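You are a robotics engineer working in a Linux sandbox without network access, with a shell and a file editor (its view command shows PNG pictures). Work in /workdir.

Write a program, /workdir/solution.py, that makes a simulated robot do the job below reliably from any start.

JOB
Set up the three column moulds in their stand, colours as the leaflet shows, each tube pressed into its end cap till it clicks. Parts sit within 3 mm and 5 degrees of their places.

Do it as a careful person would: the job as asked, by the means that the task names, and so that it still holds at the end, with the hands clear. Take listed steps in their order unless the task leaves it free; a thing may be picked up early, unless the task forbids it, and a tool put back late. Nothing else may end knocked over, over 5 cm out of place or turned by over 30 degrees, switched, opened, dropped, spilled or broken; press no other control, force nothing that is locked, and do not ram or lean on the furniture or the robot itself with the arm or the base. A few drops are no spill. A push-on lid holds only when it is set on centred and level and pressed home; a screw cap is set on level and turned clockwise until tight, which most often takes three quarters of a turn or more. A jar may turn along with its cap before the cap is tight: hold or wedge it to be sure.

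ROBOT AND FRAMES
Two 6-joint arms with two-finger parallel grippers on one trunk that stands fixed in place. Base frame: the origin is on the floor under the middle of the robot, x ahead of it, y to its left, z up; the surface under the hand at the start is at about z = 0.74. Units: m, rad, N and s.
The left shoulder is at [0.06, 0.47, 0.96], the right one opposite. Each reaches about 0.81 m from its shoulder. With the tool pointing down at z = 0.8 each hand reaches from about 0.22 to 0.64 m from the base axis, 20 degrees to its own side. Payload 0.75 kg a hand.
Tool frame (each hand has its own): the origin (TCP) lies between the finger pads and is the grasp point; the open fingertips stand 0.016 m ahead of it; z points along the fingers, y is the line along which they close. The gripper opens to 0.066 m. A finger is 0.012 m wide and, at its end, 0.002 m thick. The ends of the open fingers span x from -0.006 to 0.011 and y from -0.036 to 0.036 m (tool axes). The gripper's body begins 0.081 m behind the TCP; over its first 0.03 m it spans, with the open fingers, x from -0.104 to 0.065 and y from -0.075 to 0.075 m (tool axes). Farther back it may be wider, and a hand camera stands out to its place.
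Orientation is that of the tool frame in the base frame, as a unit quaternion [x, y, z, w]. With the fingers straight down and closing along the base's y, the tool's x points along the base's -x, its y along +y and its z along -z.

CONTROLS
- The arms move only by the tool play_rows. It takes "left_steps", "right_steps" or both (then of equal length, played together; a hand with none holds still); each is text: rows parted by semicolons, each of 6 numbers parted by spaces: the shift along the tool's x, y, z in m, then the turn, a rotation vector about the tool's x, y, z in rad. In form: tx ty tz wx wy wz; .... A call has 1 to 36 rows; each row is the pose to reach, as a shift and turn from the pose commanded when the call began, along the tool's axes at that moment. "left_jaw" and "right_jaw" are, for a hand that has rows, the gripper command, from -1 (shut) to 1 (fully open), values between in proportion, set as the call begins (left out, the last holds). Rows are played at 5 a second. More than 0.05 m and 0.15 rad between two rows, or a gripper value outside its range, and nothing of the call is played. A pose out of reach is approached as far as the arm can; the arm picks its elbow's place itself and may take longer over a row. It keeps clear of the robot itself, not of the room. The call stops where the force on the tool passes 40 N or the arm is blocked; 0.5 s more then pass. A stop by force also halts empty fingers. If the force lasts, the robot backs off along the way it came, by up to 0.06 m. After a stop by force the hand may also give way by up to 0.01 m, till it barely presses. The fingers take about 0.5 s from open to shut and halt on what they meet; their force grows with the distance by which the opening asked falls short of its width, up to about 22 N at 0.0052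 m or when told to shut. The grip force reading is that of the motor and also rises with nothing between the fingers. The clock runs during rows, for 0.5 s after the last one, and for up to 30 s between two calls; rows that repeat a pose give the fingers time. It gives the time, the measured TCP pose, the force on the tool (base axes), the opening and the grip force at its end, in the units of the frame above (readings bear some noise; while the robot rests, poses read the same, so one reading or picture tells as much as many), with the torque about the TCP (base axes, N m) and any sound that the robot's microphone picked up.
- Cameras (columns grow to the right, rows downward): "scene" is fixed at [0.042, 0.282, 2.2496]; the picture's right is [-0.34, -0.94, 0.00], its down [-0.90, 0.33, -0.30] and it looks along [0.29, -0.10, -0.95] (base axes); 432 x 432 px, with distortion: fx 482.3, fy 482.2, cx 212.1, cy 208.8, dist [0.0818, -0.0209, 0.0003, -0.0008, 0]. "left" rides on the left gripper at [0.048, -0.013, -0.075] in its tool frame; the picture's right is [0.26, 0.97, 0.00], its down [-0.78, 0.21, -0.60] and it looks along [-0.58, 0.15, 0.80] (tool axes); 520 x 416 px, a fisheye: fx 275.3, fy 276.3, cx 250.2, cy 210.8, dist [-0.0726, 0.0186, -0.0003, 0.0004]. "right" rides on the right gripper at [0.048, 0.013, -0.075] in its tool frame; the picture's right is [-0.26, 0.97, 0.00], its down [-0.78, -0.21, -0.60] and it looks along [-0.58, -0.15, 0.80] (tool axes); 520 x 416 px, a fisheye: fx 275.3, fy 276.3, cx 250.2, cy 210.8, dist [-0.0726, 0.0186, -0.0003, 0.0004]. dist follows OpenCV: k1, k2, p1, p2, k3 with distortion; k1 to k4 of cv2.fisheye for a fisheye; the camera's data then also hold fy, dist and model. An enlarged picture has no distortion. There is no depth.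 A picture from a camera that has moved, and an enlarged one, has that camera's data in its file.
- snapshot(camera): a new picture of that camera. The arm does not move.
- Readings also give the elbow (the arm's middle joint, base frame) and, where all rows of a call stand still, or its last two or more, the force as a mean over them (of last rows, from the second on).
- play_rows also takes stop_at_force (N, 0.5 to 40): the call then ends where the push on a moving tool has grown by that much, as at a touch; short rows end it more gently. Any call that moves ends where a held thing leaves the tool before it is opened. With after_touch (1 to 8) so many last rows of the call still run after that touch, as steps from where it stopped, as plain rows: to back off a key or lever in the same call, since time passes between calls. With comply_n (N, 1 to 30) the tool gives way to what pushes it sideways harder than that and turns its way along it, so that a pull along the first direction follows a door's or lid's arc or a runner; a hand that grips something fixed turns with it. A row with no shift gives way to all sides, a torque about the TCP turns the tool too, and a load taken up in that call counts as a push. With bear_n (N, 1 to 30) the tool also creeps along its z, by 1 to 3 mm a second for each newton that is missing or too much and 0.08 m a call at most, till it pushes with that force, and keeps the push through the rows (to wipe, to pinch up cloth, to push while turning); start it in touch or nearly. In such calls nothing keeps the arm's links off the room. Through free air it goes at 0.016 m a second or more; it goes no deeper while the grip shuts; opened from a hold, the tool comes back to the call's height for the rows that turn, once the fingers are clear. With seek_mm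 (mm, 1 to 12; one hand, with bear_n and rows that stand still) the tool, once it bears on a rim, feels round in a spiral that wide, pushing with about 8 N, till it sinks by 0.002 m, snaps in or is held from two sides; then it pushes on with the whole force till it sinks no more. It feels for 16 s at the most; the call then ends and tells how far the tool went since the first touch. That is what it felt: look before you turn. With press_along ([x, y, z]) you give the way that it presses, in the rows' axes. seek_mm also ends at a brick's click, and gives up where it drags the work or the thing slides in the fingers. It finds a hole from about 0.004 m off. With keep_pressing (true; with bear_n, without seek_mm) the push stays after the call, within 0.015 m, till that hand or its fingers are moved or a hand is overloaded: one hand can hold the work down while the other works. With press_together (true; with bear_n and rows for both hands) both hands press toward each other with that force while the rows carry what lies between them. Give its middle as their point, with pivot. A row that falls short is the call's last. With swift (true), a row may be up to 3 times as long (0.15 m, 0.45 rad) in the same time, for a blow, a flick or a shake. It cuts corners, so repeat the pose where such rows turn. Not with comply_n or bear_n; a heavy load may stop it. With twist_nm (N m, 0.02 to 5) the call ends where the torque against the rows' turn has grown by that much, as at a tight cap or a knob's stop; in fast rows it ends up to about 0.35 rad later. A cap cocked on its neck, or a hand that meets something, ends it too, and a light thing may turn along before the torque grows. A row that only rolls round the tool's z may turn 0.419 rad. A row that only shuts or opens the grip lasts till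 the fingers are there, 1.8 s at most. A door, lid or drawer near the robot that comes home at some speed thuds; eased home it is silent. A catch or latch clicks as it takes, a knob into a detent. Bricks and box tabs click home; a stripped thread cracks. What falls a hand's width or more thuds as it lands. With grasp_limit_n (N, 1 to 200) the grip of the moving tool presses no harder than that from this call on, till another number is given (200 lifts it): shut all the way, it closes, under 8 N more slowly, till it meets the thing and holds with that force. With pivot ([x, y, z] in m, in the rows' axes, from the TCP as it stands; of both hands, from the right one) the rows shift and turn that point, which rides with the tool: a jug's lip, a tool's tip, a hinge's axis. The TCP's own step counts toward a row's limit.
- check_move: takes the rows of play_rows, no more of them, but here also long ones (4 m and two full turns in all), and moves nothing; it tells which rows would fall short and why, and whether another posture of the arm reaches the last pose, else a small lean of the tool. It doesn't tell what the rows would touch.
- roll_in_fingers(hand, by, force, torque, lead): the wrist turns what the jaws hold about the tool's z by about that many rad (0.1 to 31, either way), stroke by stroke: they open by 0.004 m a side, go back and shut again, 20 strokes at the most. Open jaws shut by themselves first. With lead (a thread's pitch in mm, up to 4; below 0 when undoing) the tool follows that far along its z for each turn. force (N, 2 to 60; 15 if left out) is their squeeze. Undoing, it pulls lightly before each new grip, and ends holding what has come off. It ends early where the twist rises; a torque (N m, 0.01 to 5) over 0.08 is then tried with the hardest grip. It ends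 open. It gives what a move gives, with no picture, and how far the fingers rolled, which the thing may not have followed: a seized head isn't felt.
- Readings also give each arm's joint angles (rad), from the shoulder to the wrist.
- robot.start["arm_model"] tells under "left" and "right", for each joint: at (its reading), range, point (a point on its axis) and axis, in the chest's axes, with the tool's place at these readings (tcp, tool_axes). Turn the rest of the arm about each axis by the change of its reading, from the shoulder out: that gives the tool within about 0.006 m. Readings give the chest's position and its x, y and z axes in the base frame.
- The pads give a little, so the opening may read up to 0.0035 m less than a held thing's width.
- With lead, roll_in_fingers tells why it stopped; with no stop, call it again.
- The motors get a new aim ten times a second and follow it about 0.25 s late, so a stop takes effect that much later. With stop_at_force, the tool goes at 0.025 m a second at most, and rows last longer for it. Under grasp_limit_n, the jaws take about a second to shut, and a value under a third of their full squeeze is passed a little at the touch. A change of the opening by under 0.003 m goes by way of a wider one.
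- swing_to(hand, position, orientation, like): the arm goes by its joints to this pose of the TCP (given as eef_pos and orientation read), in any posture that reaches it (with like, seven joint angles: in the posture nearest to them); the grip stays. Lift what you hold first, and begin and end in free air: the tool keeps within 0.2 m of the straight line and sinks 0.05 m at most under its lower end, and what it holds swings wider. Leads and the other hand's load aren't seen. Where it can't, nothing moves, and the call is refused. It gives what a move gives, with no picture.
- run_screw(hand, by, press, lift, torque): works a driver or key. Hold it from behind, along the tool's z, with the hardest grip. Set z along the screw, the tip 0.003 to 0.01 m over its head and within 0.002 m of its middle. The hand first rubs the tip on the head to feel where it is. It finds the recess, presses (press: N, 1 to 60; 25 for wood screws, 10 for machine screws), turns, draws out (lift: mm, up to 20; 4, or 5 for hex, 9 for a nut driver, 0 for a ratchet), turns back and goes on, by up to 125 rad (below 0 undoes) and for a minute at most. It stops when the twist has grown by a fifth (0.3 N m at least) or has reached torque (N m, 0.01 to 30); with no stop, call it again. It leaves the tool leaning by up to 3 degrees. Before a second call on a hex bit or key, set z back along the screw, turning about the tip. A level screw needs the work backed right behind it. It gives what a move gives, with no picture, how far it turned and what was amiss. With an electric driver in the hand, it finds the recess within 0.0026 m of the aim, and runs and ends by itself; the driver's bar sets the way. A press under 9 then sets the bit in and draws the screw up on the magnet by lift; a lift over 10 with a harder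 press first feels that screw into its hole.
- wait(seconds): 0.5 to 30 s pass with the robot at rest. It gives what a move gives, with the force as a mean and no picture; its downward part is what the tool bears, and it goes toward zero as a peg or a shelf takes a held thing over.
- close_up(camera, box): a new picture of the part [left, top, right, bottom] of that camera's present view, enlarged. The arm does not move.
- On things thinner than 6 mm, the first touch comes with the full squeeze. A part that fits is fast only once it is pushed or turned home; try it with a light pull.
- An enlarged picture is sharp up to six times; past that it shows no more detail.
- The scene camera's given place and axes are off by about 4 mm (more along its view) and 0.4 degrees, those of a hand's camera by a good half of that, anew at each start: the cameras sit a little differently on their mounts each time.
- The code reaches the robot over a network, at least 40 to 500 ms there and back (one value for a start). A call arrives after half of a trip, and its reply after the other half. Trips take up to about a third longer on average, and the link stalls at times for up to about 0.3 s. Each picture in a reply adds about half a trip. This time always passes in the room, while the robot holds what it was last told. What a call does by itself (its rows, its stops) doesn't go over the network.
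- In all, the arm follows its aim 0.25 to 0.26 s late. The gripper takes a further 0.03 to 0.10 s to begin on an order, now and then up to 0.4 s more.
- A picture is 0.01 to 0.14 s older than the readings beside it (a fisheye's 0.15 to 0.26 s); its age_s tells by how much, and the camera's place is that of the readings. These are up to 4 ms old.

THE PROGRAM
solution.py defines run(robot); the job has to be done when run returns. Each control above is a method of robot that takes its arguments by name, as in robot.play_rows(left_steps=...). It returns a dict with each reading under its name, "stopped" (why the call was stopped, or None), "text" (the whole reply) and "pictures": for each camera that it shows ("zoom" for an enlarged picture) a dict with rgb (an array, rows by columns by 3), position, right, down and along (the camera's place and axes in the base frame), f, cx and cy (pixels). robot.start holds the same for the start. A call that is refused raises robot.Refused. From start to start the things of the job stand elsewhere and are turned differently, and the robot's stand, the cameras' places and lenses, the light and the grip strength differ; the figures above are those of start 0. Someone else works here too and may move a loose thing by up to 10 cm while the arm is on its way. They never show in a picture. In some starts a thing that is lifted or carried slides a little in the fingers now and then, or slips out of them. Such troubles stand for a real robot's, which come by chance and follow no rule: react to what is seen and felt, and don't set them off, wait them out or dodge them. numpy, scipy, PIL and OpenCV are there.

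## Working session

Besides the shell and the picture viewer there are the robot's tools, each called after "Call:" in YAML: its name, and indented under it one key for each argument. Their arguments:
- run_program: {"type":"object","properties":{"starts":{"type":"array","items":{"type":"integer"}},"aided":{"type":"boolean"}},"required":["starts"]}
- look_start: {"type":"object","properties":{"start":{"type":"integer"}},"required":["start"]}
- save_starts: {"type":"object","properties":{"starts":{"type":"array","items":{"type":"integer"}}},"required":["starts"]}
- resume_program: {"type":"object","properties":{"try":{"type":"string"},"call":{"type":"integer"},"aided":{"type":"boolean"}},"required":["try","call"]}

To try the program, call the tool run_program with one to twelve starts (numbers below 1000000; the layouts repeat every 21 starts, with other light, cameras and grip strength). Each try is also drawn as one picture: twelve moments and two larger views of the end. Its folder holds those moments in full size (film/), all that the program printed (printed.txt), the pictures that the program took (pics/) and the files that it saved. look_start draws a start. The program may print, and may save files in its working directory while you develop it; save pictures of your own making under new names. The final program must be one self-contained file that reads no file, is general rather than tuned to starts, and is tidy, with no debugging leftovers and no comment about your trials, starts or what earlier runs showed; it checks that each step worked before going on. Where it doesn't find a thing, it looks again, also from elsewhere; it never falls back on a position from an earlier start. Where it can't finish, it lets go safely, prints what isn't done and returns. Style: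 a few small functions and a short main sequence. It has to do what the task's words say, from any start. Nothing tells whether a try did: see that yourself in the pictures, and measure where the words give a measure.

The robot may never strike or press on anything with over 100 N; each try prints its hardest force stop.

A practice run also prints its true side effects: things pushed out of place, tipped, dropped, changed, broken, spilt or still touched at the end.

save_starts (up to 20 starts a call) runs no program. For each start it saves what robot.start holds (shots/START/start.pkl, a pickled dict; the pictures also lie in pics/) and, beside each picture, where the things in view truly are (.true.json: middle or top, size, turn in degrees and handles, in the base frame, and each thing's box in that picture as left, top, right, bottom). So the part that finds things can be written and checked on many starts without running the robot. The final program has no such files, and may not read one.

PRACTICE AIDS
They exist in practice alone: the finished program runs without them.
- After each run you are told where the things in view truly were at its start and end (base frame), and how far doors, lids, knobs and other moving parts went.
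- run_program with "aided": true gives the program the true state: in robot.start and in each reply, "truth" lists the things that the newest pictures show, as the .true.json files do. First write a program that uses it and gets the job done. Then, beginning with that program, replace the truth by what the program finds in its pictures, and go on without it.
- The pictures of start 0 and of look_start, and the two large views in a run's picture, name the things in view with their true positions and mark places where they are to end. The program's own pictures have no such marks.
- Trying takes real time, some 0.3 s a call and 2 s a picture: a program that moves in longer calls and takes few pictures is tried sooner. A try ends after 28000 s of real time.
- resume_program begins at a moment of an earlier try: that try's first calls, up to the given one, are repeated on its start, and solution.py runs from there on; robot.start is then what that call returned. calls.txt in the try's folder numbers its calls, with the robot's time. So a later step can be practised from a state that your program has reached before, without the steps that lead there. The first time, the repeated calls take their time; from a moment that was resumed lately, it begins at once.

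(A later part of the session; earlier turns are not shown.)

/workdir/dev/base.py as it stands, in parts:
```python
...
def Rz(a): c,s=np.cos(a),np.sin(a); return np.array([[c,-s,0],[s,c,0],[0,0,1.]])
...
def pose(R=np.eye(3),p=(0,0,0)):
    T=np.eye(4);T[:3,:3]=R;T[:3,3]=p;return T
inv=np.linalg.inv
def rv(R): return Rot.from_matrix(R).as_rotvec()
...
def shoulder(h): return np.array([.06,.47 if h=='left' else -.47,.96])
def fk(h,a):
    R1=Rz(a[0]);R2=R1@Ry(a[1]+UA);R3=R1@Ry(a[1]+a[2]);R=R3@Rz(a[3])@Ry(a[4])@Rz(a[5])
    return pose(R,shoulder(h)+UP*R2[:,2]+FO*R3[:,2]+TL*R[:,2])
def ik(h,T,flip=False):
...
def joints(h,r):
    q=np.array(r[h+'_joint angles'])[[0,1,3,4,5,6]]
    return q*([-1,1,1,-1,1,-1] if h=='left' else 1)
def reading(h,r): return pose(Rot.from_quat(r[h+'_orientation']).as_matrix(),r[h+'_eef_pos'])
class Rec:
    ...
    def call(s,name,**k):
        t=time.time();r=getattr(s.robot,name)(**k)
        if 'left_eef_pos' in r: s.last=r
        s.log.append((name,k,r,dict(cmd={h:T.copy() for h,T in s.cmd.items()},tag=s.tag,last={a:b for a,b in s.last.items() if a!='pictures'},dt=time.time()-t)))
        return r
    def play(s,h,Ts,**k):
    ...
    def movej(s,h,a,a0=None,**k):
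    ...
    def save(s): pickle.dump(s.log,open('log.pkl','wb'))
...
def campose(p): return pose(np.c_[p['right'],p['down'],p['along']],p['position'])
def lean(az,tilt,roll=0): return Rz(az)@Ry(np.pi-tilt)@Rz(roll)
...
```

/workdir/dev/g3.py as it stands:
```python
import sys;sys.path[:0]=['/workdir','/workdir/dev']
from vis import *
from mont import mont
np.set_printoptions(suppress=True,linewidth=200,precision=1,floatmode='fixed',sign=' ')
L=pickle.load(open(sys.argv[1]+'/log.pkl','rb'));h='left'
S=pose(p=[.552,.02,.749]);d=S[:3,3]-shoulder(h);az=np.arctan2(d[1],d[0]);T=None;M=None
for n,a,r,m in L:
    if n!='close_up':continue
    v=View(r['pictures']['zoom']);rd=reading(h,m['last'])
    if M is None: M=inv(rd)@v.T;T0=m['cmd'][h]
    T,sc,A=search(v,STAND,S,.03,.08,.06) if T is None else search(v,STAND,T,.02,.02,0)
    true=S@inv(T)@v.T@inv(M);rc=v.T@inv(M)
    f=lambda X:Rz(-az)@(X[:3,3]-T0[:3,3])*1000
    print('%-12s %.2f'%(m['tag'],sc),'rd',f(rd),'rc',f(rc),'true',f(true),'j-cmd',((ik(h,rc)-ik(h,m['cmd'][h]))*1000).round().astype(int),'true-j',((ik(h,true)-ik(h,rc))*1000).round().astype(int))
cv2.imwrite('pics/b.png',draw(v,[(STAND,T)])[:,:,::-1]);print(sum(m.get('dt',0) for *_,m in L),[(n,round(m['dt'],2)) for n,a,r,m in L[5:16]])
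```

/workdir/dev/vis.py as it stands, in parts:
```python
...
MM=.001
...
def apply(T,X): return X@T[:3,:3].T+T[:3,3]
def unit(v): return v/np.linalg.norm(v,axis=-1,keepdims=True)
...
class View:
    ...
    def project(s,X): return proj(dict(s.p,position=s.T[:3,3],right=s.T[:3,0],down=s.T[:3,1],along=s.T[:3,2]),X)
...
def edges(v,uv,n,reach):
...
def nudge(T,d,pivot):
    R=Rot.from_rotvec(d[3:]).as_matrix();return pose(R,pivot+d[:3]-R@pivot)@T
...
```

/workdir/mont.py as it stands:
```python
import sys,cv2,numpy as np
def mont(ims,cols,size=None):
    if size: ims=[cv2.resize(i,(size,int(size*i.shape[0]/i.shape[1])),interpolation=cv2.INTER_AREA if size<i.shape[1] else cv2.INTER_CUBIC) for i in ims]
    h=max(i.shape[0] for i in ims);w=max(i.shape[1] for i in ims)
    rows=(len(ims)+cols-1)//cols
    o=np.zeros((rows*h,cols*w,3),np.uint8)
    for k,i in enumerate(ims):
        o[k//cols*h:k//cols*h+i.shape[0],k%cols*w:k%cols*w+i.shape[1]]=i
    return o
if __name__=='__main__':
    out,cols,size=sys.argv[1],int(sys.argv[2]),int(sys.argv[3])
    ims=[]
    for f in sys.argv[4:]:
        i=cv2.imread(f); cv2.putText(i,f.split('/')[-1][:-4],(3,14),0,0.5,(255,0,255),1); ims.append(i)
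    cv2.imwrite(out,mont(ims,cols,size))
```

```bash
cd /workdir; time python3 dev/g3.py runs/008_start6 | tr -s ' '
```

```text
arrive 0.75 rd [-4.9 1.9 1.9] rc [-4.9 1.9 1.9] true [-8.4 2.3 4.2] j-cmd [ 4 -17 20 -8 2 3] true-j [ 3 -12 8 -17 12 -2]
wait0.5 0.74 rd [-3.5 1.9 1.9] rc [-4.3 1.8 2.1] true [-3.8 2.1 1.3] j-cmd [ 4 -16 18 -7 1 3] true-j [ 3 5 -10 -15 13 -4]
wait1 0.75 rd [-3.0 1.7 2.3] rc [-3.7 1.5 2.6] true [-3.3 2.0 1.6] j-cmd [ 3 -15 15 -7 2 2] true-j [ 3 5 -9 -16 12 -2]
wait2 0.76 rd [-2.6 1.3 2.8] rc [-3.1 1.2 3.0] true [-2.9 1.8 1.9] j-cmd [ 3 -14 13 -7 2 2] true-j [ 4 4 -7 -17 10 -2]
wait4 0.77 rd [-1.9 1.1 2.7] rc [-2.6 1.0 3.2] true [-2.3 1.6 2.1] j-cmd [ 3 -13 11 -6 1 1] true-j [ 4 5 -8 -18 10 -1]
wait8 0.77 rd [-1.3 0.8 2.4] rc [-2.0 0.8 2.7] true [-1.7 1.3 1.7] j-cmd [ 2 -10 9 -7 0 3] true-j [ 3 5 -8 -17 11 -2]
0 2 0.78 rd [-1.1 0.8 2.5] rc [-1.8 0.8 2.9] true [-1.5 1.2 1.9] j-cmd [ 2 -17 20 -7 -5 2] true-j [ 3 5 -8 -16 11 -2]
0 4 0.78 rd [ 1.4 0.5 2.9] rc [ 0.5 0.7 3.4] true [ 0.8 1.3 2.1] j-cmd [ 2 -17 18 -7 -4 2] true-j [ 4 5 -7 -18 9 -1]
0 8 0.81 rd [ 5.6 0.9 2.6] rc [ 4.4 0.6 2.8] true [ 5.0 1.4 1.8] j-cmd [ 2 -16 20 -4 -7 -2] true-j [ 4 6 -10 -18 12 -1]
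0 6 0.80 rd [ 5.7 0.3 2.6] rc [ 4.6 0.1 2.8] true [ 5.1 0.8 1.8] j-cmd [ 1 -9 7 -3 -1 -4] true-j [ 4 5 -10 -18 12 -1]
0 4 0.77 rd [ 3.5 -0.0 -1.5] rc [ 2.8 0.2 -1.3] true [ 3.0 0.7 -2.2] j-cmd [ 1 -1 4 -3 2 -3] true-j [ 3 4 -7 -16 11 -2]
0 0 0.79 rd [-0.4 0.2 -8.7] rc [-1.2 0.2 -8.2] true [-1.1 0.7 -9.6] j-cmd [ 1 12 1 -3 5 -3] true-j [ 4 4 -6 -18 9 -1]
wait8 0.79 rd [-1.3 -0.5 -8.6] rc [-2.1 -0.6 -8.2] true [-2.0 0.2 -9.7] j-cmd [-1 9 6 -2 3 -4] true-j [ 4 4 -5 -19 7 0]
1 2 0.78 rd [-1.4 -0.6 -8.5] rc [-2.1 -0.7 -8.1] true [-2.0 0.0 -9.4] j-cmd [ -5 8 6 2 3 -11] true-j [ 4 4 -6 -18 8 -1]
1 4 0.78 rd [-1.5 1.6 -8.2] rc [-2.0 1.5 -7.7] true [-1.8 2.1 -9.1] j-cmd [ -4 8 5 2 3 -10] true-j [ 4 5 -6 -18 9 -1]
1 8 0.74 rd [-1.4 5.8 -8.0] rc [-2.0 5.8 -7.7] true [-1.9 6.4 -9.0] j-cmd [-3 8 6 0 2 -9] true-j [ 4 4 -6 -18 8 -1]
1 6 0.74 rd [-1.4 5.9 -7.8] rc [-2.0 5.9 -7.6] true [-1.8 6.5 -8.8] j-cmd [ 1 8 6 -5 2 -2] true-j [ 4 5 -7 -18 9 -1]
1 4 0.75 rd [-1.3 4.7 -7.6] rc [-2.1 4.7 -7.3] true [-1.8 5.3 -8.5] j-cmd [ 2 7 6 -5 2 -2] true-j [ 4 5 -7 -18 9 0]
1 0 0.78 rd [-1.1 1.4 -7.4] rc [-1.7 0.9 -7.1] true [-1.8 1.8 -8.2] j-cmd [ 2 8 4 -5 3 -1] true-j [ 4 4 -6 -18 9 0]
wait8 0.78 rd [-1.2 0.6 -6.9] rc [-2.1 0.6 -6.2] true [-1.9 1.1 -7.4] j-cmd [ 2 5 7 -6 2 0] true-j [ 3 5 -7 -17 10 -2]
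2 2 0.79 rd [-1.3 0.6 -6.8] rc [-2.3 0.5 -6.1] true [-2.1 1.1 -7.6] j-cmd [ 2 7 10 -6 -2 0] true-j [ 4 5 -6 -19 8 0]
2 4 0.77 rd [-2.2 0.5 -6.6] rc [-2.8 0.3 -6.4] true [-2.7 0.9 -7.5] j-cmd [ 1 10 11 -5 -1 -1] true-j [ 4 4 -6 -18 9 -1]
2 8 0.79 rd [-3.0 0.1 -6.9] rc [-3.7 -0.1 -6.4] true [-3.7 0.6 -8.0] j-cmd [ 0 13 16 -1 -3 -6] true-j [ 4 4 -5 -20 7 2]
2 6 0.79 rd [-2.8 -0.2 -6.2] rc [-3.5 -0.1 -5.8] true [-3.4 0.4 -7.1] j-cmd [ 0 11 12 -2 3 -6] true-j [ 4 4 -6 -18 9 0]
2 4 0.78 rd [-2.1 -0.2 -5.4] rc [-2.8 -0.2 -5.0] true [-2.7 0.4 -6.4] j-cmd [ 0 8 8 -2 5 -5] true-j [ 4 4 -6 -18 9 -1]
2 0 0.78 rd [-0.6 -0.0 -4.1] rc [-1.5 -0.3 -3.7] true [-1.2 0.4 -4.8] j-cmd [ 0 3 3 -2 5 -6] true-j [ 4 5 -7 -17 10 -2]
wait8 0.78 rd [-1.2 -0.6 -4.6] rc [-2.0 -0.3 -4.1] true [-1.8 0.3 -5.7] j-cmd [ 0 2 6 -2 3 -5] true-j [ 4 4 -5 -21 6 2]
(0, 0, 30) 0.77 rd [-2.0 -0.5 9.7] rc [-2.5 -0.8 9.9] true [-2.7 -0.3 8.8] j-cmd [-1 24 12 -3 -1 -4] true-j [ 4 4 -6 -19 9 0]
wait10 0.77 rd [-0.7 -0.5 15.6] rc [-1.5 -0.7 15.9] true [-1.2 -0.1 14.9] j-cmd [-1 18 7 -2 0 -5] true-j [ 4 5 -8 -19 10 0]
(0, 0, 0) 0.77 rd [ 0.8 -0.5 9.6] rc [ 0.2 -0.5 9.7] true [ 0.6 0.2 8.8] j-cmd [ -1 -14 -6 0 10 -7] true-j [ 4 5 -9 -18 11 0]
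wait10 0.79 rd [ 0.1 -0.9 5.9] rc [-0.6 -0.8 6.1] true [-0.4 -0.3 5.2] j-cmd [ -1 -10 -2 -1 8 -5] true-j [ 3 4 -8 -17 12 -1]
(0, 0, -30) 0.79 rd [ 1.3 -0.7 -20.8] rc [ 0.5 -0.7 -20.7] true [ 0.6 0.2 -21.6] j-cmd [ -1 -14 -3 1 6 -8] true-j [ 4 3 -6 -19 9 1]
wait10 0.83 rd [ 0.2 -1.2 -24.9] rc [ -0.7 -1.2 -24.4] true [ -0.5 -0.5 -25.7] j-cmd [ -2 -12 3 0 3 -7] true-j [ 3 5 -7 -14 10 -4]
(0, 0, 0) 0.79 rd [ -2.8 -1.4 -20.8] rc [ -3.8 -1.3 -20.6] true [ -3.8 -0.7 -22.1] j-cmd [-2 25 14 0 -3 -6] true-j [ 4 4 -4 -20 7 1]
wait10 0.80 rd [ -1.3 -1.4 -15.0] rc [ -2.4 -1.2 -14.9] true [ -2.2 -0.5 -16.2] j-cmd [-2 19 8 -1 -1 -6] true-j [ 4 4 -6 -20 9 1]
(0, 30, 0) 0.83 rd [ -1.5 26.0 -12.7] rc [ -2.2 25.9 -12.2] true [ -2.3 26.1 -14.1] j-cmd [ -7 15 6 4 3 -15] true-j [ 2 4 -2 -13 3 -6]
wait10 0.82 rd [-0.1 27.0 -8.4] rc [-0.7 27.0 -7.8] true [-0.7 27.0 -9.7] j-cmd [ -5 12 -1 3 5 -14] true-j [ 2 4 -2 -13 3 -6]
(0, 0, 0) 0.78 rd [ 0.2 -1.0 -8.7] rc [-0.4 -0.9 -8.4] true [-0.2 -0.4 -9.5] j-cmd [-1 15 -5 -1 9 -7] true-j [ 3 4 -7 -17 10 -2]
wait10 0.79 rd [-0.1 -1.5 -8.1] rc [-0.9 -1.5 -7.5] true [-0.8 -0.9 -8.7] j-cmd [-3 12 -2 1 8 -9] true-j [ 4 4 -6 -18 9 -1]
(0, -30, 0) 0.78 rd [ -0.5 -29.4 -7.6] rc [ -1.6 -29.3 -7.0] true [ -1.8 -28.7 -9.0] j-cmd [ 1 8 4 -3 4 -3] true-j [ 3 3 -1 -17 2 -3]
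wait10 0.77 rd [ -1.1 -30.2 -6.6] rc [ -1.7 -30.1 -6.2] true [ -2.1 -29.8 -7.9] j-cmd [ 0 6 4 0 3 -5] true-j [ 3 2 0 -17 2 -3]
(0, 0, 0) 0.79 rd [-0.6 -1.7 -6.7] rc [-1.3 -1.7 -6.0] true [-1.2 -1.2 -7.4] j-cmd [-3 8 -1 0 9 -8] true-j [ 4 4 -6 -18 9 -1]
wait10 0.78 rd [-1.0 -1.0 -6.2] rc [-2.0 -1.2 -5.8] true [-1.6 -0.6 -6.9] j-cmd [-2 5 4 -1 6 -8] true-j [ 4 5 -8 -18 10 -1]
(-30, 0, 0) 0.80 rd [-29.9 -1.2 -12.5] rc [-30.5 -1.4 -12.2] true [-30.7 -0.8 -13.7] j-cmd [-2 22 -5 -1 10 -6] true-j [ 3 3 -2 -14 5 -5]
wait10 0.80 rd [-30.8 -0.5 -10.9] rc [-31.4 -0.8 -10.5] true [-31.5 -0.1 -12.1] j-cmd [-1 16 -1 -4 8 -3] true-j [ 3 3 -2 -13 4 -6]
(0, 0, 0) 0.77 rd [-0.9 -0.4 4.8] rc [-1.5 -0.5 5.5] true [-1.2 0.1 4.3] j-cmd [ 0 -12 3 -6 7 -1] true-j [ 3 5 -7 -16 10 -2]
wait10 0.78 rd [ 0.4 0.1 5.7] rc [-0.4 0.1 6.2] true [ 0.1 0.8 5.0] j-cmd [ 1 -10 -3 -6 8 -1] true-j [ 4 5 -8 -18 10 -1]
j3 0.15 0.85 rd [ 0.5 12.6 5.4] rc [-0.3 12.4 5.5] true [-0.8 13.9 2.8] j-cmd [ 1 -8 -3 -22 10 11] true-j [ 6 3 3 -22 -2 2]
j3 0 0.79 rd [ 0.0 0.1 3.0] rc [-0.7 0.1 3.4] true [-0.4 0.7 2.4] j-cmd [ 1 -6 -1 -7 7 8] true-j [ 4 5 -8 -18 11 -1]
j3 -0.15 0.72 rd [ 0.1 -13.7 3.4] rc [ -0.4 -13.7 3.9] true [ -0.1 -14.3 3.3] j-cmd [ 2 -5 -1 -7 9 4] true-j [ 0 4 -7 -5 9 -15]
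j3 0 0.78 rd [-0.1 -0.6 1.2] rc [-0.9 -0.6 1.7] true [-0.4 -0.2 0.8] j-cmd [ 1 -5 2 -13 3 1] true-j [ 3 5 -9 -16 12 -3]
j4 0.15 0.83 rd [-23.8 -1.1 -18.4] rc [-24.5 -1.1 -18.1] true [-25.3 -1.6 -19.6] j-cmd [ 2 -4 4 -15 2 12] true-j [ 2 1 2 -16 1 -4]
j4 0 0.77 rd [-0.8 0.1 -0.6] rc [-1.7 0.0 -0.2] true [-1.4 0.6 -1.3] j-cmd [ 2 -3 4 -12 6 7] true-j [ 3 5 -8 -16 11 -2]
j4 -0.15 0.84 rd [ 18.7 0.2 20.2] rc [ 17.8 0.3 20.5] true [ 18.8 1.4 19.5] j-cmd [ 2 -3 4 -17 13 17] true-j [ 3 6 -12 -13 13 -6]
j4 0 0.78 rd [-0.4 -0.5 -1.2] rc [-1.1 -0.4 -0.7] true [-0.8 0.1 -2.0] j-cmd [ 2 -3 9 -16 -8 16] true-j [ 3 5 -7 -16 10 -3]
j5 0.15 0.78 rd [-0.9 -0.5 -1.7] rc [-2.0 -0.2 -1.3] true [-1.8 0.6 -2.6] j-cmd [ 0 -3 8 -4 2 -9] true-j [ 4 4 -6 -19 8 0]
j5 0 0.77 rd [-1.2 -0.7 -1.4] rc [-1.8 -1.0 -0.9] true [-1.7 -0.1 -2.1] j-cmd [ 0 -2 2 -7 10 10] true-j [ 4 4 -6 -17 9 -1]
j5 -0.15 0.80 rd [-0.8 -1.2 -1.3] rc [-1.5 -1.2 -1.0] true [-1.2 -0.7 -1.9] j-cmd [ 1 -2 5 -17 3 18] true-j [ 3 4 -7 -16 10 -3]
j5 0 0.78 rd [-0.9 -0.7 -1.4] rc [-1.6 -0.6 -0.8] true [-1.3 -0.2 -2.1] j-cmd [ 2 -2 3 -17 7 10] true-j [ 3 5 -7 -16 10 -2]
144.06926822662354 [('wait', 0.43), ('close_up', 0.58), ('wait', 0.55), ('close_up', 0.57), ('wait', 0.87), ('close_up', 0.71), ('wait', 1.47), ('close_up', 0.66), ('wait', 2.83), ('close_up', 0.79), ('play_rows', 0.48)]
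real	0m11.477s
user	0m11.481s
sys	0m0.144s
```

```bash
cd /workdir
cat > dev/e4.py <<'E'
def run(robot):
    R=Rec(robot);h='left'
    np.set_printoptions(suppress=True,linewidth=200,precision=1,floatmode='fixed')
    try:
        R.movej('right',[-.2,-.5,1.8,0,1.6,0])
        S=np.array([.552,.02,.77])
        d=S-shoulder(h);az=np.arctan2(d[1],d[0])
        T0=pose(lean(az,.75,2.9),S+[0,0,.13]);a=ik(h,T0)
        R.movej(h,ik(h,pose(T0[:3,:3],T0[:3,3]+[-.1,.1,.1])))
        def at(x,y,z): return pose(T0[:3,:3],T0[:3,3]+Rz(az)@np.array([x,y,z])/1000)
        def show(t):
            rd=reading(h,R.last);print(t,Rz(-az)@(rd[:3,3]-T0[:3,3])*1000,((joints(h,R.last)-a)*1000).round().astype(int),R.last['left_wrist_force'],R.last['clock'])
        R.movej(h,a);show('arrive')
        D=np.array([5,22,-20,12,12,14])/1000
        for name,w in(('p2 2-.5 n20',np.linspace(2,.5,20)*(-1)**np.arange(20)),('p2 1.5-.7 n20',np.linspace(1.5,.7,20)*(-1)**np.arange(20)),('p2 1.6-.6 n10',np.linspace(1.6,.6,10)*(-1)**np.arange(10)),('p4 1.5-.5 n24',np.linspace(1.5,.5,24)*(-1)**(np.arange(24)//2))):
            print(name)
            for v in((0,0,30),(0,0,-30),(-20,20,0),(15,-20,0)):
                R.play(h,[at(*v)]*3+[T0]*2+[fk(h,a+D*x) for x in w]+[T0],swift=True);show(v)
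        R.call('wait',seconds=5);show('wait')
        print(' '*3000)
    finally: R.save()
E
cat dev/base.py dev/e4.py > solution.py
cat > dev/g4.py <<'E'
import sys;sys.path[:0]=['/workdir','/workdir/dev']
from base import *
def jac(h,a):
    T=fk(h,a);return np.stack([np.r_[(fk(h,a+1e-6*e)-T)[:3,3],rv(fk(h,a+1e-6*e)[:3,:3]@T[:3,:3].T)]/1e-6 for e in np.eye(6)],1)
L=pickle.load(open('runs/008_start6/log.pkl','rb'));h='left';E=[];Q=[]
for n,a,r,m in L[3:]:
    if n=='close_up':continue
    q=joints(h,r);E.append(q-ik(h,m['cmd'][h]));Q.append(jac(h,q).T@np.r_[r['left_wrist_force'],r['left_moment']])
E=np.array(E);Q=np.array(Q)
for j in range(6): print(j,np.polyfit(E[:,j],Q[:,j],1).round(2),np.corrcoef(E[:,j],Q[:,j])[0,1].round(2),Q[:,j].std().round(2))
E
python3 dev/g4.py
```

```text
0 [20.35  0.09] 0.13 0.31
1 [23.42  0.03] 0.51 0.5
2 [ 7.186e+01 -3.000e-02] 0.66 0.69
3 [0.24 0.01] 0.03 0.05
4 [-13.07   0.05] -0.18 0.35
5 [ 0.23 -0.  ] 0.07 0.03
```

Call:
run_program:
  starts: [6]
  aided: true

```text
start 6: the program ran to its end; ended at 104 s after 20 calls; force stops 0; side effects: none; picture: runs/009_start6/film.png
truly, at the start (base frame, m): yoke middle [0.397, 0.02, 0.765], turned -90.0 degrees; end cap middle [0.397, 0.235, 0.761], turned -90.0 degrees; pull-through rod middle [0.491, -0.393, 0.824], turned 149.0 degrees; rod guide middle [0.622, -0.307, 0.759], turned 114.0 degrees; end cap middle [0.397, 0.321, 0.761], turned -90.0 degrees; pull-through rod middle [0.615, -0.459, 0.815], turned 66.0 degrees; rod guide middle [0.321, -0.366, 0.756], turned 8.0 degrees; end cap middle [0.397, 0.407, 0.761], turned -90.0 degrees; pull-through rod middle [0.345, -0.215, 0.824], turned -93.0 degrees; rod guide middle [0.424, -0.296, 0.759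], turned 104.0 degrees; mould tube middle [0.542, 0.235, 0.804], turned 90.0 degrees; mould tube middle [0.542, 0.321, 0.804], turned 90.0 degrees; mould tube middle [0.635, 0.527, 0.795], turned -167.0 degrees; column mould board middle [0.482, 0.02, 0.749], turned -90.0 degrees; column stand middle [0.552, 0.02, 0.793], turned -90.0 degrees
truly, at the end (base frame, m): yoke middle [0.397, 0.02, 0.765], turned -90.0 degrees; end cap middle [0.397, 0.235, 0.761], turned -90.0 degrees; pull-through rod middle [0.491, -0.393, 0.824], turned 149.0 degrees; rod guide middle [0.622, -0.307, 0.759], turned 114.0 degrees; end cap middle [0.397, 0.321, 0.761], turned -90.0 degrees; pull-through rod middle [0.615, -0.459, 0.815], turned 66.0 degrees; rod guide middle [0.321, -0.366, 0.756], turned 8.0 degrees; end cap middle [0.397, 0.407, 0.761], turned -90.0 degrees; pull-through rod middle [0.345, -0.215, 0.824], turned -93.0 degrees; rod guide middle [0.424, -0.296, 0.759], turned 104.0 degrees; mould tube middle [0.542, 0.235, 0.804], turned 90.0 degrees; mould tube middle [0.542, 0.321, 0.804], turned 90.0 degrees; mould tube middle [0.635, 0.527, 0.795], turned -167.0 degrees; column stand middle [0.552, 0.02, 0.793], turned -90.0 degrees; column mould board middle [0.482, 0.02, 0.749], turned -90.0 degrees; leaflet middle [0.793, 0.003, 0.873], turned -93.0 degrees
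```

```bash
cd /workdir; cat runs/009_start6/printed.txt | tr -s ' '
```

```text
arrive [-3.6 0.9 2.7] [ 1 -15 21 3 -8 -8] [-4.6, 3.6, 0.5] 10.4
p2 2-.5 n20
(0, 0, 30) [-1.5 -1.6 -6.9] [-1 9 0 -5 2 -3] [-2.8, 3.0, -0.9] 16.2
(0, 0, -30) [-0.8 -1.4 -7.4] [ -1 14 -5 -10 2 4] [-0.9, 0.7, -0.6] 22.1
(-20, 20, 0) [-1.3 -1.1 -9.9] [ 1 14 0 -19 0 13] [-0.3, -0.7, 0.7] 28.0
(15, -20, 0) [ -2.0 -1.7 -11.0] [ -1 14 4 -10 -1 2] [3.2, -2.3, 0.3] 33.8
p2 1.5-.7 n20
(0, 0, 30) [-0.6 -1.7 -2.3] [ -1 4 2 -14 -1 9] [-0.4, -2.2, -0.2] 39.6
(0, 0, -30) [ -0.9 -1.7 -11.4] [ -1 21 -7 -16 6 9] [2.4, -2.7, 0.0] 45.4
(-20, 20, 0) [-1.4 -0.2 -5.0] [ 1 6 4 -5 -1 1] [-0.1, -0.1, 0.5] 51.2
(15, -20, 0) [ -1.7 -1.1 -14.2] [-1 23 -3 -9 4 6] [3.6, -2.4, 0.0] 57.0
p2 1.6-.6 n10
(0, 0, 30) [-1.6 -2.5 -4.9] [ -3 6 4 -12 0 4] [0.7, 0.1, 0.7] 60.8
(0, 0, -30) [ -2.8 -0.5 -14.3] [-1 19 2 -2 4 -1] [-1.4, 1.3, -1.9] 64.6
(-20, 20, 0) [-1.6 -1.5 -6.6] [ -1 9 4 -10 -1 -1] [-1.2, 0.6, -0.3] 68.5
(15, -20, 0) [ -2.2 -1.9 -15.4] [-1 25 -3 -9 6 2] [-1.8, 0.1, -1.3] 72.3
p4 1.5-.5 n24
(0, 0, 30) [-1.9 -0.6 -8.1] [-1 9 5 -2 -3 -3] [-0.8, 1.4, -0.4] 78.9
(0, 0, -30) [-2.1 -0.7 -9.5] [ -1 12 5 3 -3 -10] [2.8, -2.3, 0.5] 85.5
(-20, 20, 0) [ -1.6 -0.8 -10.4] [-1 14 4 -5 -5 -1] [3.4, -2.8, 0.6] 92.1
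(15, -20, 0) [-0.6 -1.5 -6.2] [-1 11 -2 -7 0 1] [1.6, -1.9, -0.5] 98.7
wait [-0.3 -1.3 -5.5] [-1 11 -3 -7 0 1] [-0.3, 0.3, -0.4] 104.3
 
```

```bash
cd /workdir
cat > dev/g5.py <<'E'
import sys;sys.path[:0]=['/workdir','/workdir/dev']
from vis import *
from mont import mont
np.set_printoptions(suppress=True,linewidth=200,precision=3)
ims=[]
for s in range(0,40,4):
    st=pickle.load(open(f'shots/{s}/start.pkl','rb'));p=st['pictures']['left']
    M=inv(reading('left',st))@campose(p);M2=inv(reading('right',st))@campose(st['pictures']['right'])
    print(s,M[:3,3]*1000//1,M2[:3,3]*1000//1,M[:3,2],p['f'],p['cx'],p['cy'],p['dist'],p['rgb'].shape,st['left_gripper_width'],st['arm_model']['left']['point'][1])
    ims.append(p['rgb'])
cv2.imwrite('pics/b.png',mont(ims,5,340)[:,:,::-1])
E
python3 dev/g5.py
```

```text
0 [ 47. -13. -74.] [ 48.  12. -76.] [-0.576  0.152  0.803] 275.3 250.2 210.8 [-0.073  0.019 -0.     0.   ] (416, 520, 3) 0.0661 [0.06, 0.47, 0.0]
4 [ 48. -13. -74.] [ 47.  12. -76.] [-0.577  0.154  0.802] 275.3 250.2 210.8 [-0.073  0.019 -0.     0.   ] (416, 520, 3) 0.066 [0.06, 0.47, 0.0]
8 [ 47. -13. -74.] [ 47.  12. -76.] [-0.576  0.153  0.803] 275.3 250.2 210.8 [-0.073  0.019 -0.     0.   ] (416, 520, 3) 0.066 [0.06, 0.47, 0.0]
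12 [ 47. -13. -74.] [ 48.  12. -76.] [-0.578  0.154  0.801] 275.3 250.2 210.8 [-0.073  0.019 -0.     0.   ] (416, 520, 3) 0.0661 [0.06, 0.47, 0.0]
16 [ 47. -13. -74.] [ 48.  13. -76.] [-0.576  0.155  0.803] 275.3 250.2 210.8 [-0.073  0.019 -0.     0.   ] (416, 520, 3) 0.0659 [0.06, 0.47, 0.0]
20 [ 47. -13. -74.] [ 47.  12. -76.] [-0.577  0.154  0.802] 275.3 250.2 210.8 [-0.073  0.019 -0.     0.   ] (416, 520, 3) 0.066 [0.06, 0.47, 0.0]
24 [ 47. -13. -74.] [ 47.  12. -75.] [-0.577  0.151  0.803] 275.3 250.2 210.8 [-0.073  0.019 -0.     0.   ] (416, 520, 3) 0.0659 [0.06, 0.47, 0.0]
28 [ 47. -13. -74.] [ 47.  12. -76.] [-0.575  0.15   0.804] 275.3 250.2 210.8 [-0.073  0.019 -0.     0.   ] (416, 520, 3) 0.066 [0.06, 0.47, 0.0]
32 [ 47. -13. -74.] [ 47.  12. -76.] [-0.577  0.153  0.802] 275.3 250.2 210.8 [-0.073  0.019 -0.     0.   ] (416, 520, 3) 0.0661 [0.06, 0.47, 0.0]
36 [ 47. -13. -75.] [ 47.  12. -75.] [-0.576  0.153  0.803] 275.3 250.2 210.8 [-0.073  0.019 -0.     0.   ] (416, 520, 3) 0.066 [0.06, 0.47, 0.0]
```

View /workdir/pics/b.png

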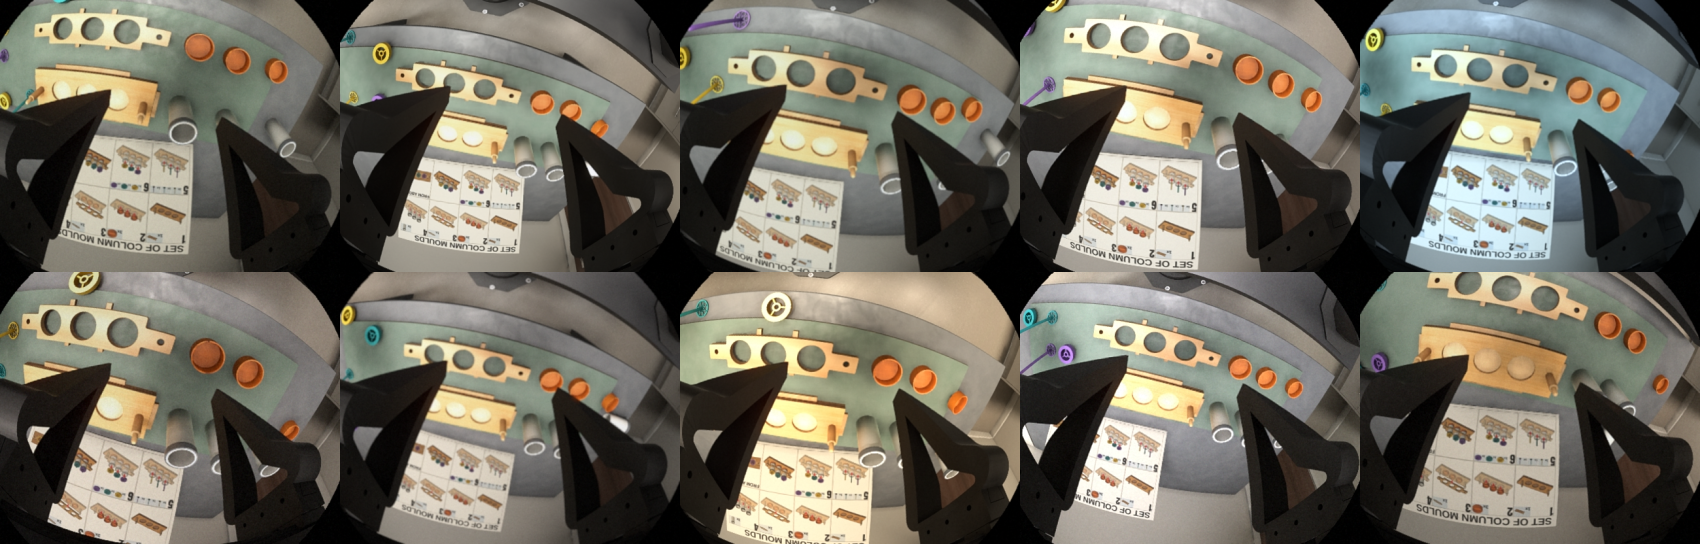

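```bash
cd /workdir; cat > dev/g6.py <<'E'
import sys;sys.path[:0]=['/workdir','/workdir/dev']
from vis import *
from mont import mont
np.set_printoptions(suppress=True,linewidth=200,precision=4)
S=[pickle.load(open(f'shots/{s}/start.pkl','rb')) for s in range(40)]
V=[]
for h in('left','right'):
    Ms=[inv(reading(h,st))@campose(st['pictures'][h]) for st in S];M=np.mean(Ms,0);print(h,M[:3].T,np.std(Ms,0)[:3,3])
    M[:3,3]=[.048,-.013 if h=='left' else .013,-.075]
    V+=[View(st['pictures'][h],M.copy()) for st in S]
x=np.array([[-20,38,-45],[-4,33,16],[8,35,16],[20,52,-22.]])*MM
def wts():
    W=[];D=[]
    for i,j,n,lo,hi in((0,1,30,.05,.97),(1,2,8,.15,.85),(2,3,24,.04,.95)):
        for t in np.linspace(lo,hi,n): w=np.zeros(4);w[i]=1-t;w[j]=t;W.append(w);d=np.zeros(4);d[i]=-1;d[j]=1;D.append(d)
    return np.array(W),np.array(D)
W,Dw=wts();mir=np.array([1,-1,1]);off=np.zeros((len(V),6))
def pts(x): return np.vstack([W@x,W@x*mir]),np.vstack([Dw@x,Dw@x*mir])
for it,reach in enumerate((20,20,20,14,14,10,10,7,7,5,5,3,3,2,2)):
    N=12+6*len(V);A=np.zeros((N,N));b=np.zeros(N);rs=[]
    for k,v in enumerate(V):
        P,D=pts(x);X=apply(nudge(np.eye(4),off[k],v.T[:3,3]),P);uv=v.project(X);t=unit(v.project(X+.001*D)-uv);n=np.c_[-t[:,1],t[:,0]]
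        o,w=edges(v,uv,n,reach);rs.append(np.mean((abs(o)<.8)&(w>0)));w=w/(1+(o/(.35*reach))**2)
        G=np.stack([((v.project(X+1e-5*e)-uv)*n).sum(1)/1e-5 for e in np.eye(3)],1);Gm=G.copy();Gm[len(W):]*=mir
        J=np.zeros((len(P),N));J[:,:12]=(np.vstack([W,W])[:,:,None]*Gm[:,None]).reshape(-1,12);J[:,12+6*k:18+6*k]=np.c_[G,np.cross(X-v.T[:3,3],G)]
        A+=J.T@(J*w[:,None]);b+=J.T@(w*o)
    pr=np.r_[[1e4,1e4,1e12,1e4,1e12,1e4,1e4,1e4,1e4,1e4,1e4,1e12],np.tile([1/.002**2]*3+[1/.004**2]*3,len(V))];b[12:]-=pr[12:]*off.ravel()
    d=np.linalg.solve(A+np.diag(pr),b);x+=d[:12].reshape(4,3);off+=d[12:].reshape(-1,6)
print(x/MM,np.mean(rs),np.min(rs));print(off[:40].mean(0),off[40:].mean(0),off.std(0),abs(off).max(0))
ims=[]
for k in(16,44):
    v=V[k];im=v.rgb.copy()
    for p in v.project(apply(nudge(np.eye(4),off[k],v.T[:3,3]),pts(x)[0])): cv2.circle(im,tuple(np.round(p*16).astype(int)),14,(255,0,0),-1,cv2.LINE_AA,4)
    ims.append(im)
cv2.imwrite('pics/b.png',mont(ims,2)[:,:,::-1])
E
python3 dev/g6.py
```

```text
left [[ 0.256   0.9667 -0.0002]
 [-0.7758  0.2053 -0.5967]
 [-0.5768  0.1529  0.8025]
 [ 0.0477 -0.0127 -0.0737]] [0.0002 0.0002 0.0002]
right [[-0.2563  0.9666  0.0003]
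 [-0.7756 -0.2055 -0.5968]
 [-0.5768 -0.1532  0.8024]
 [ 0.0477  0.0126 -0.0752]] [0.0004 0.0004 0.0002]
[[-22.1598  38.728  -45.    ]
 [ -0.7776  32.9999  15.7992]
 [  9.0453  33.3325  16.5977]
 [ 16.6914  50.3668 -22.    ]] 0.9784274193548386 0.5241935483870968
[-0.0002 -0.0006  0.0006  0.0002  0.0001  0.0022] [ 0.0002  0.0002 -0.0006  0.0016 -0.0001 -0.0016] [0.0019 0.0013 0.0024 0.0019 0.0013 0.0036] [0.0048 0.0029 0.0091 0.0055 0.0033 0.016 ]
```

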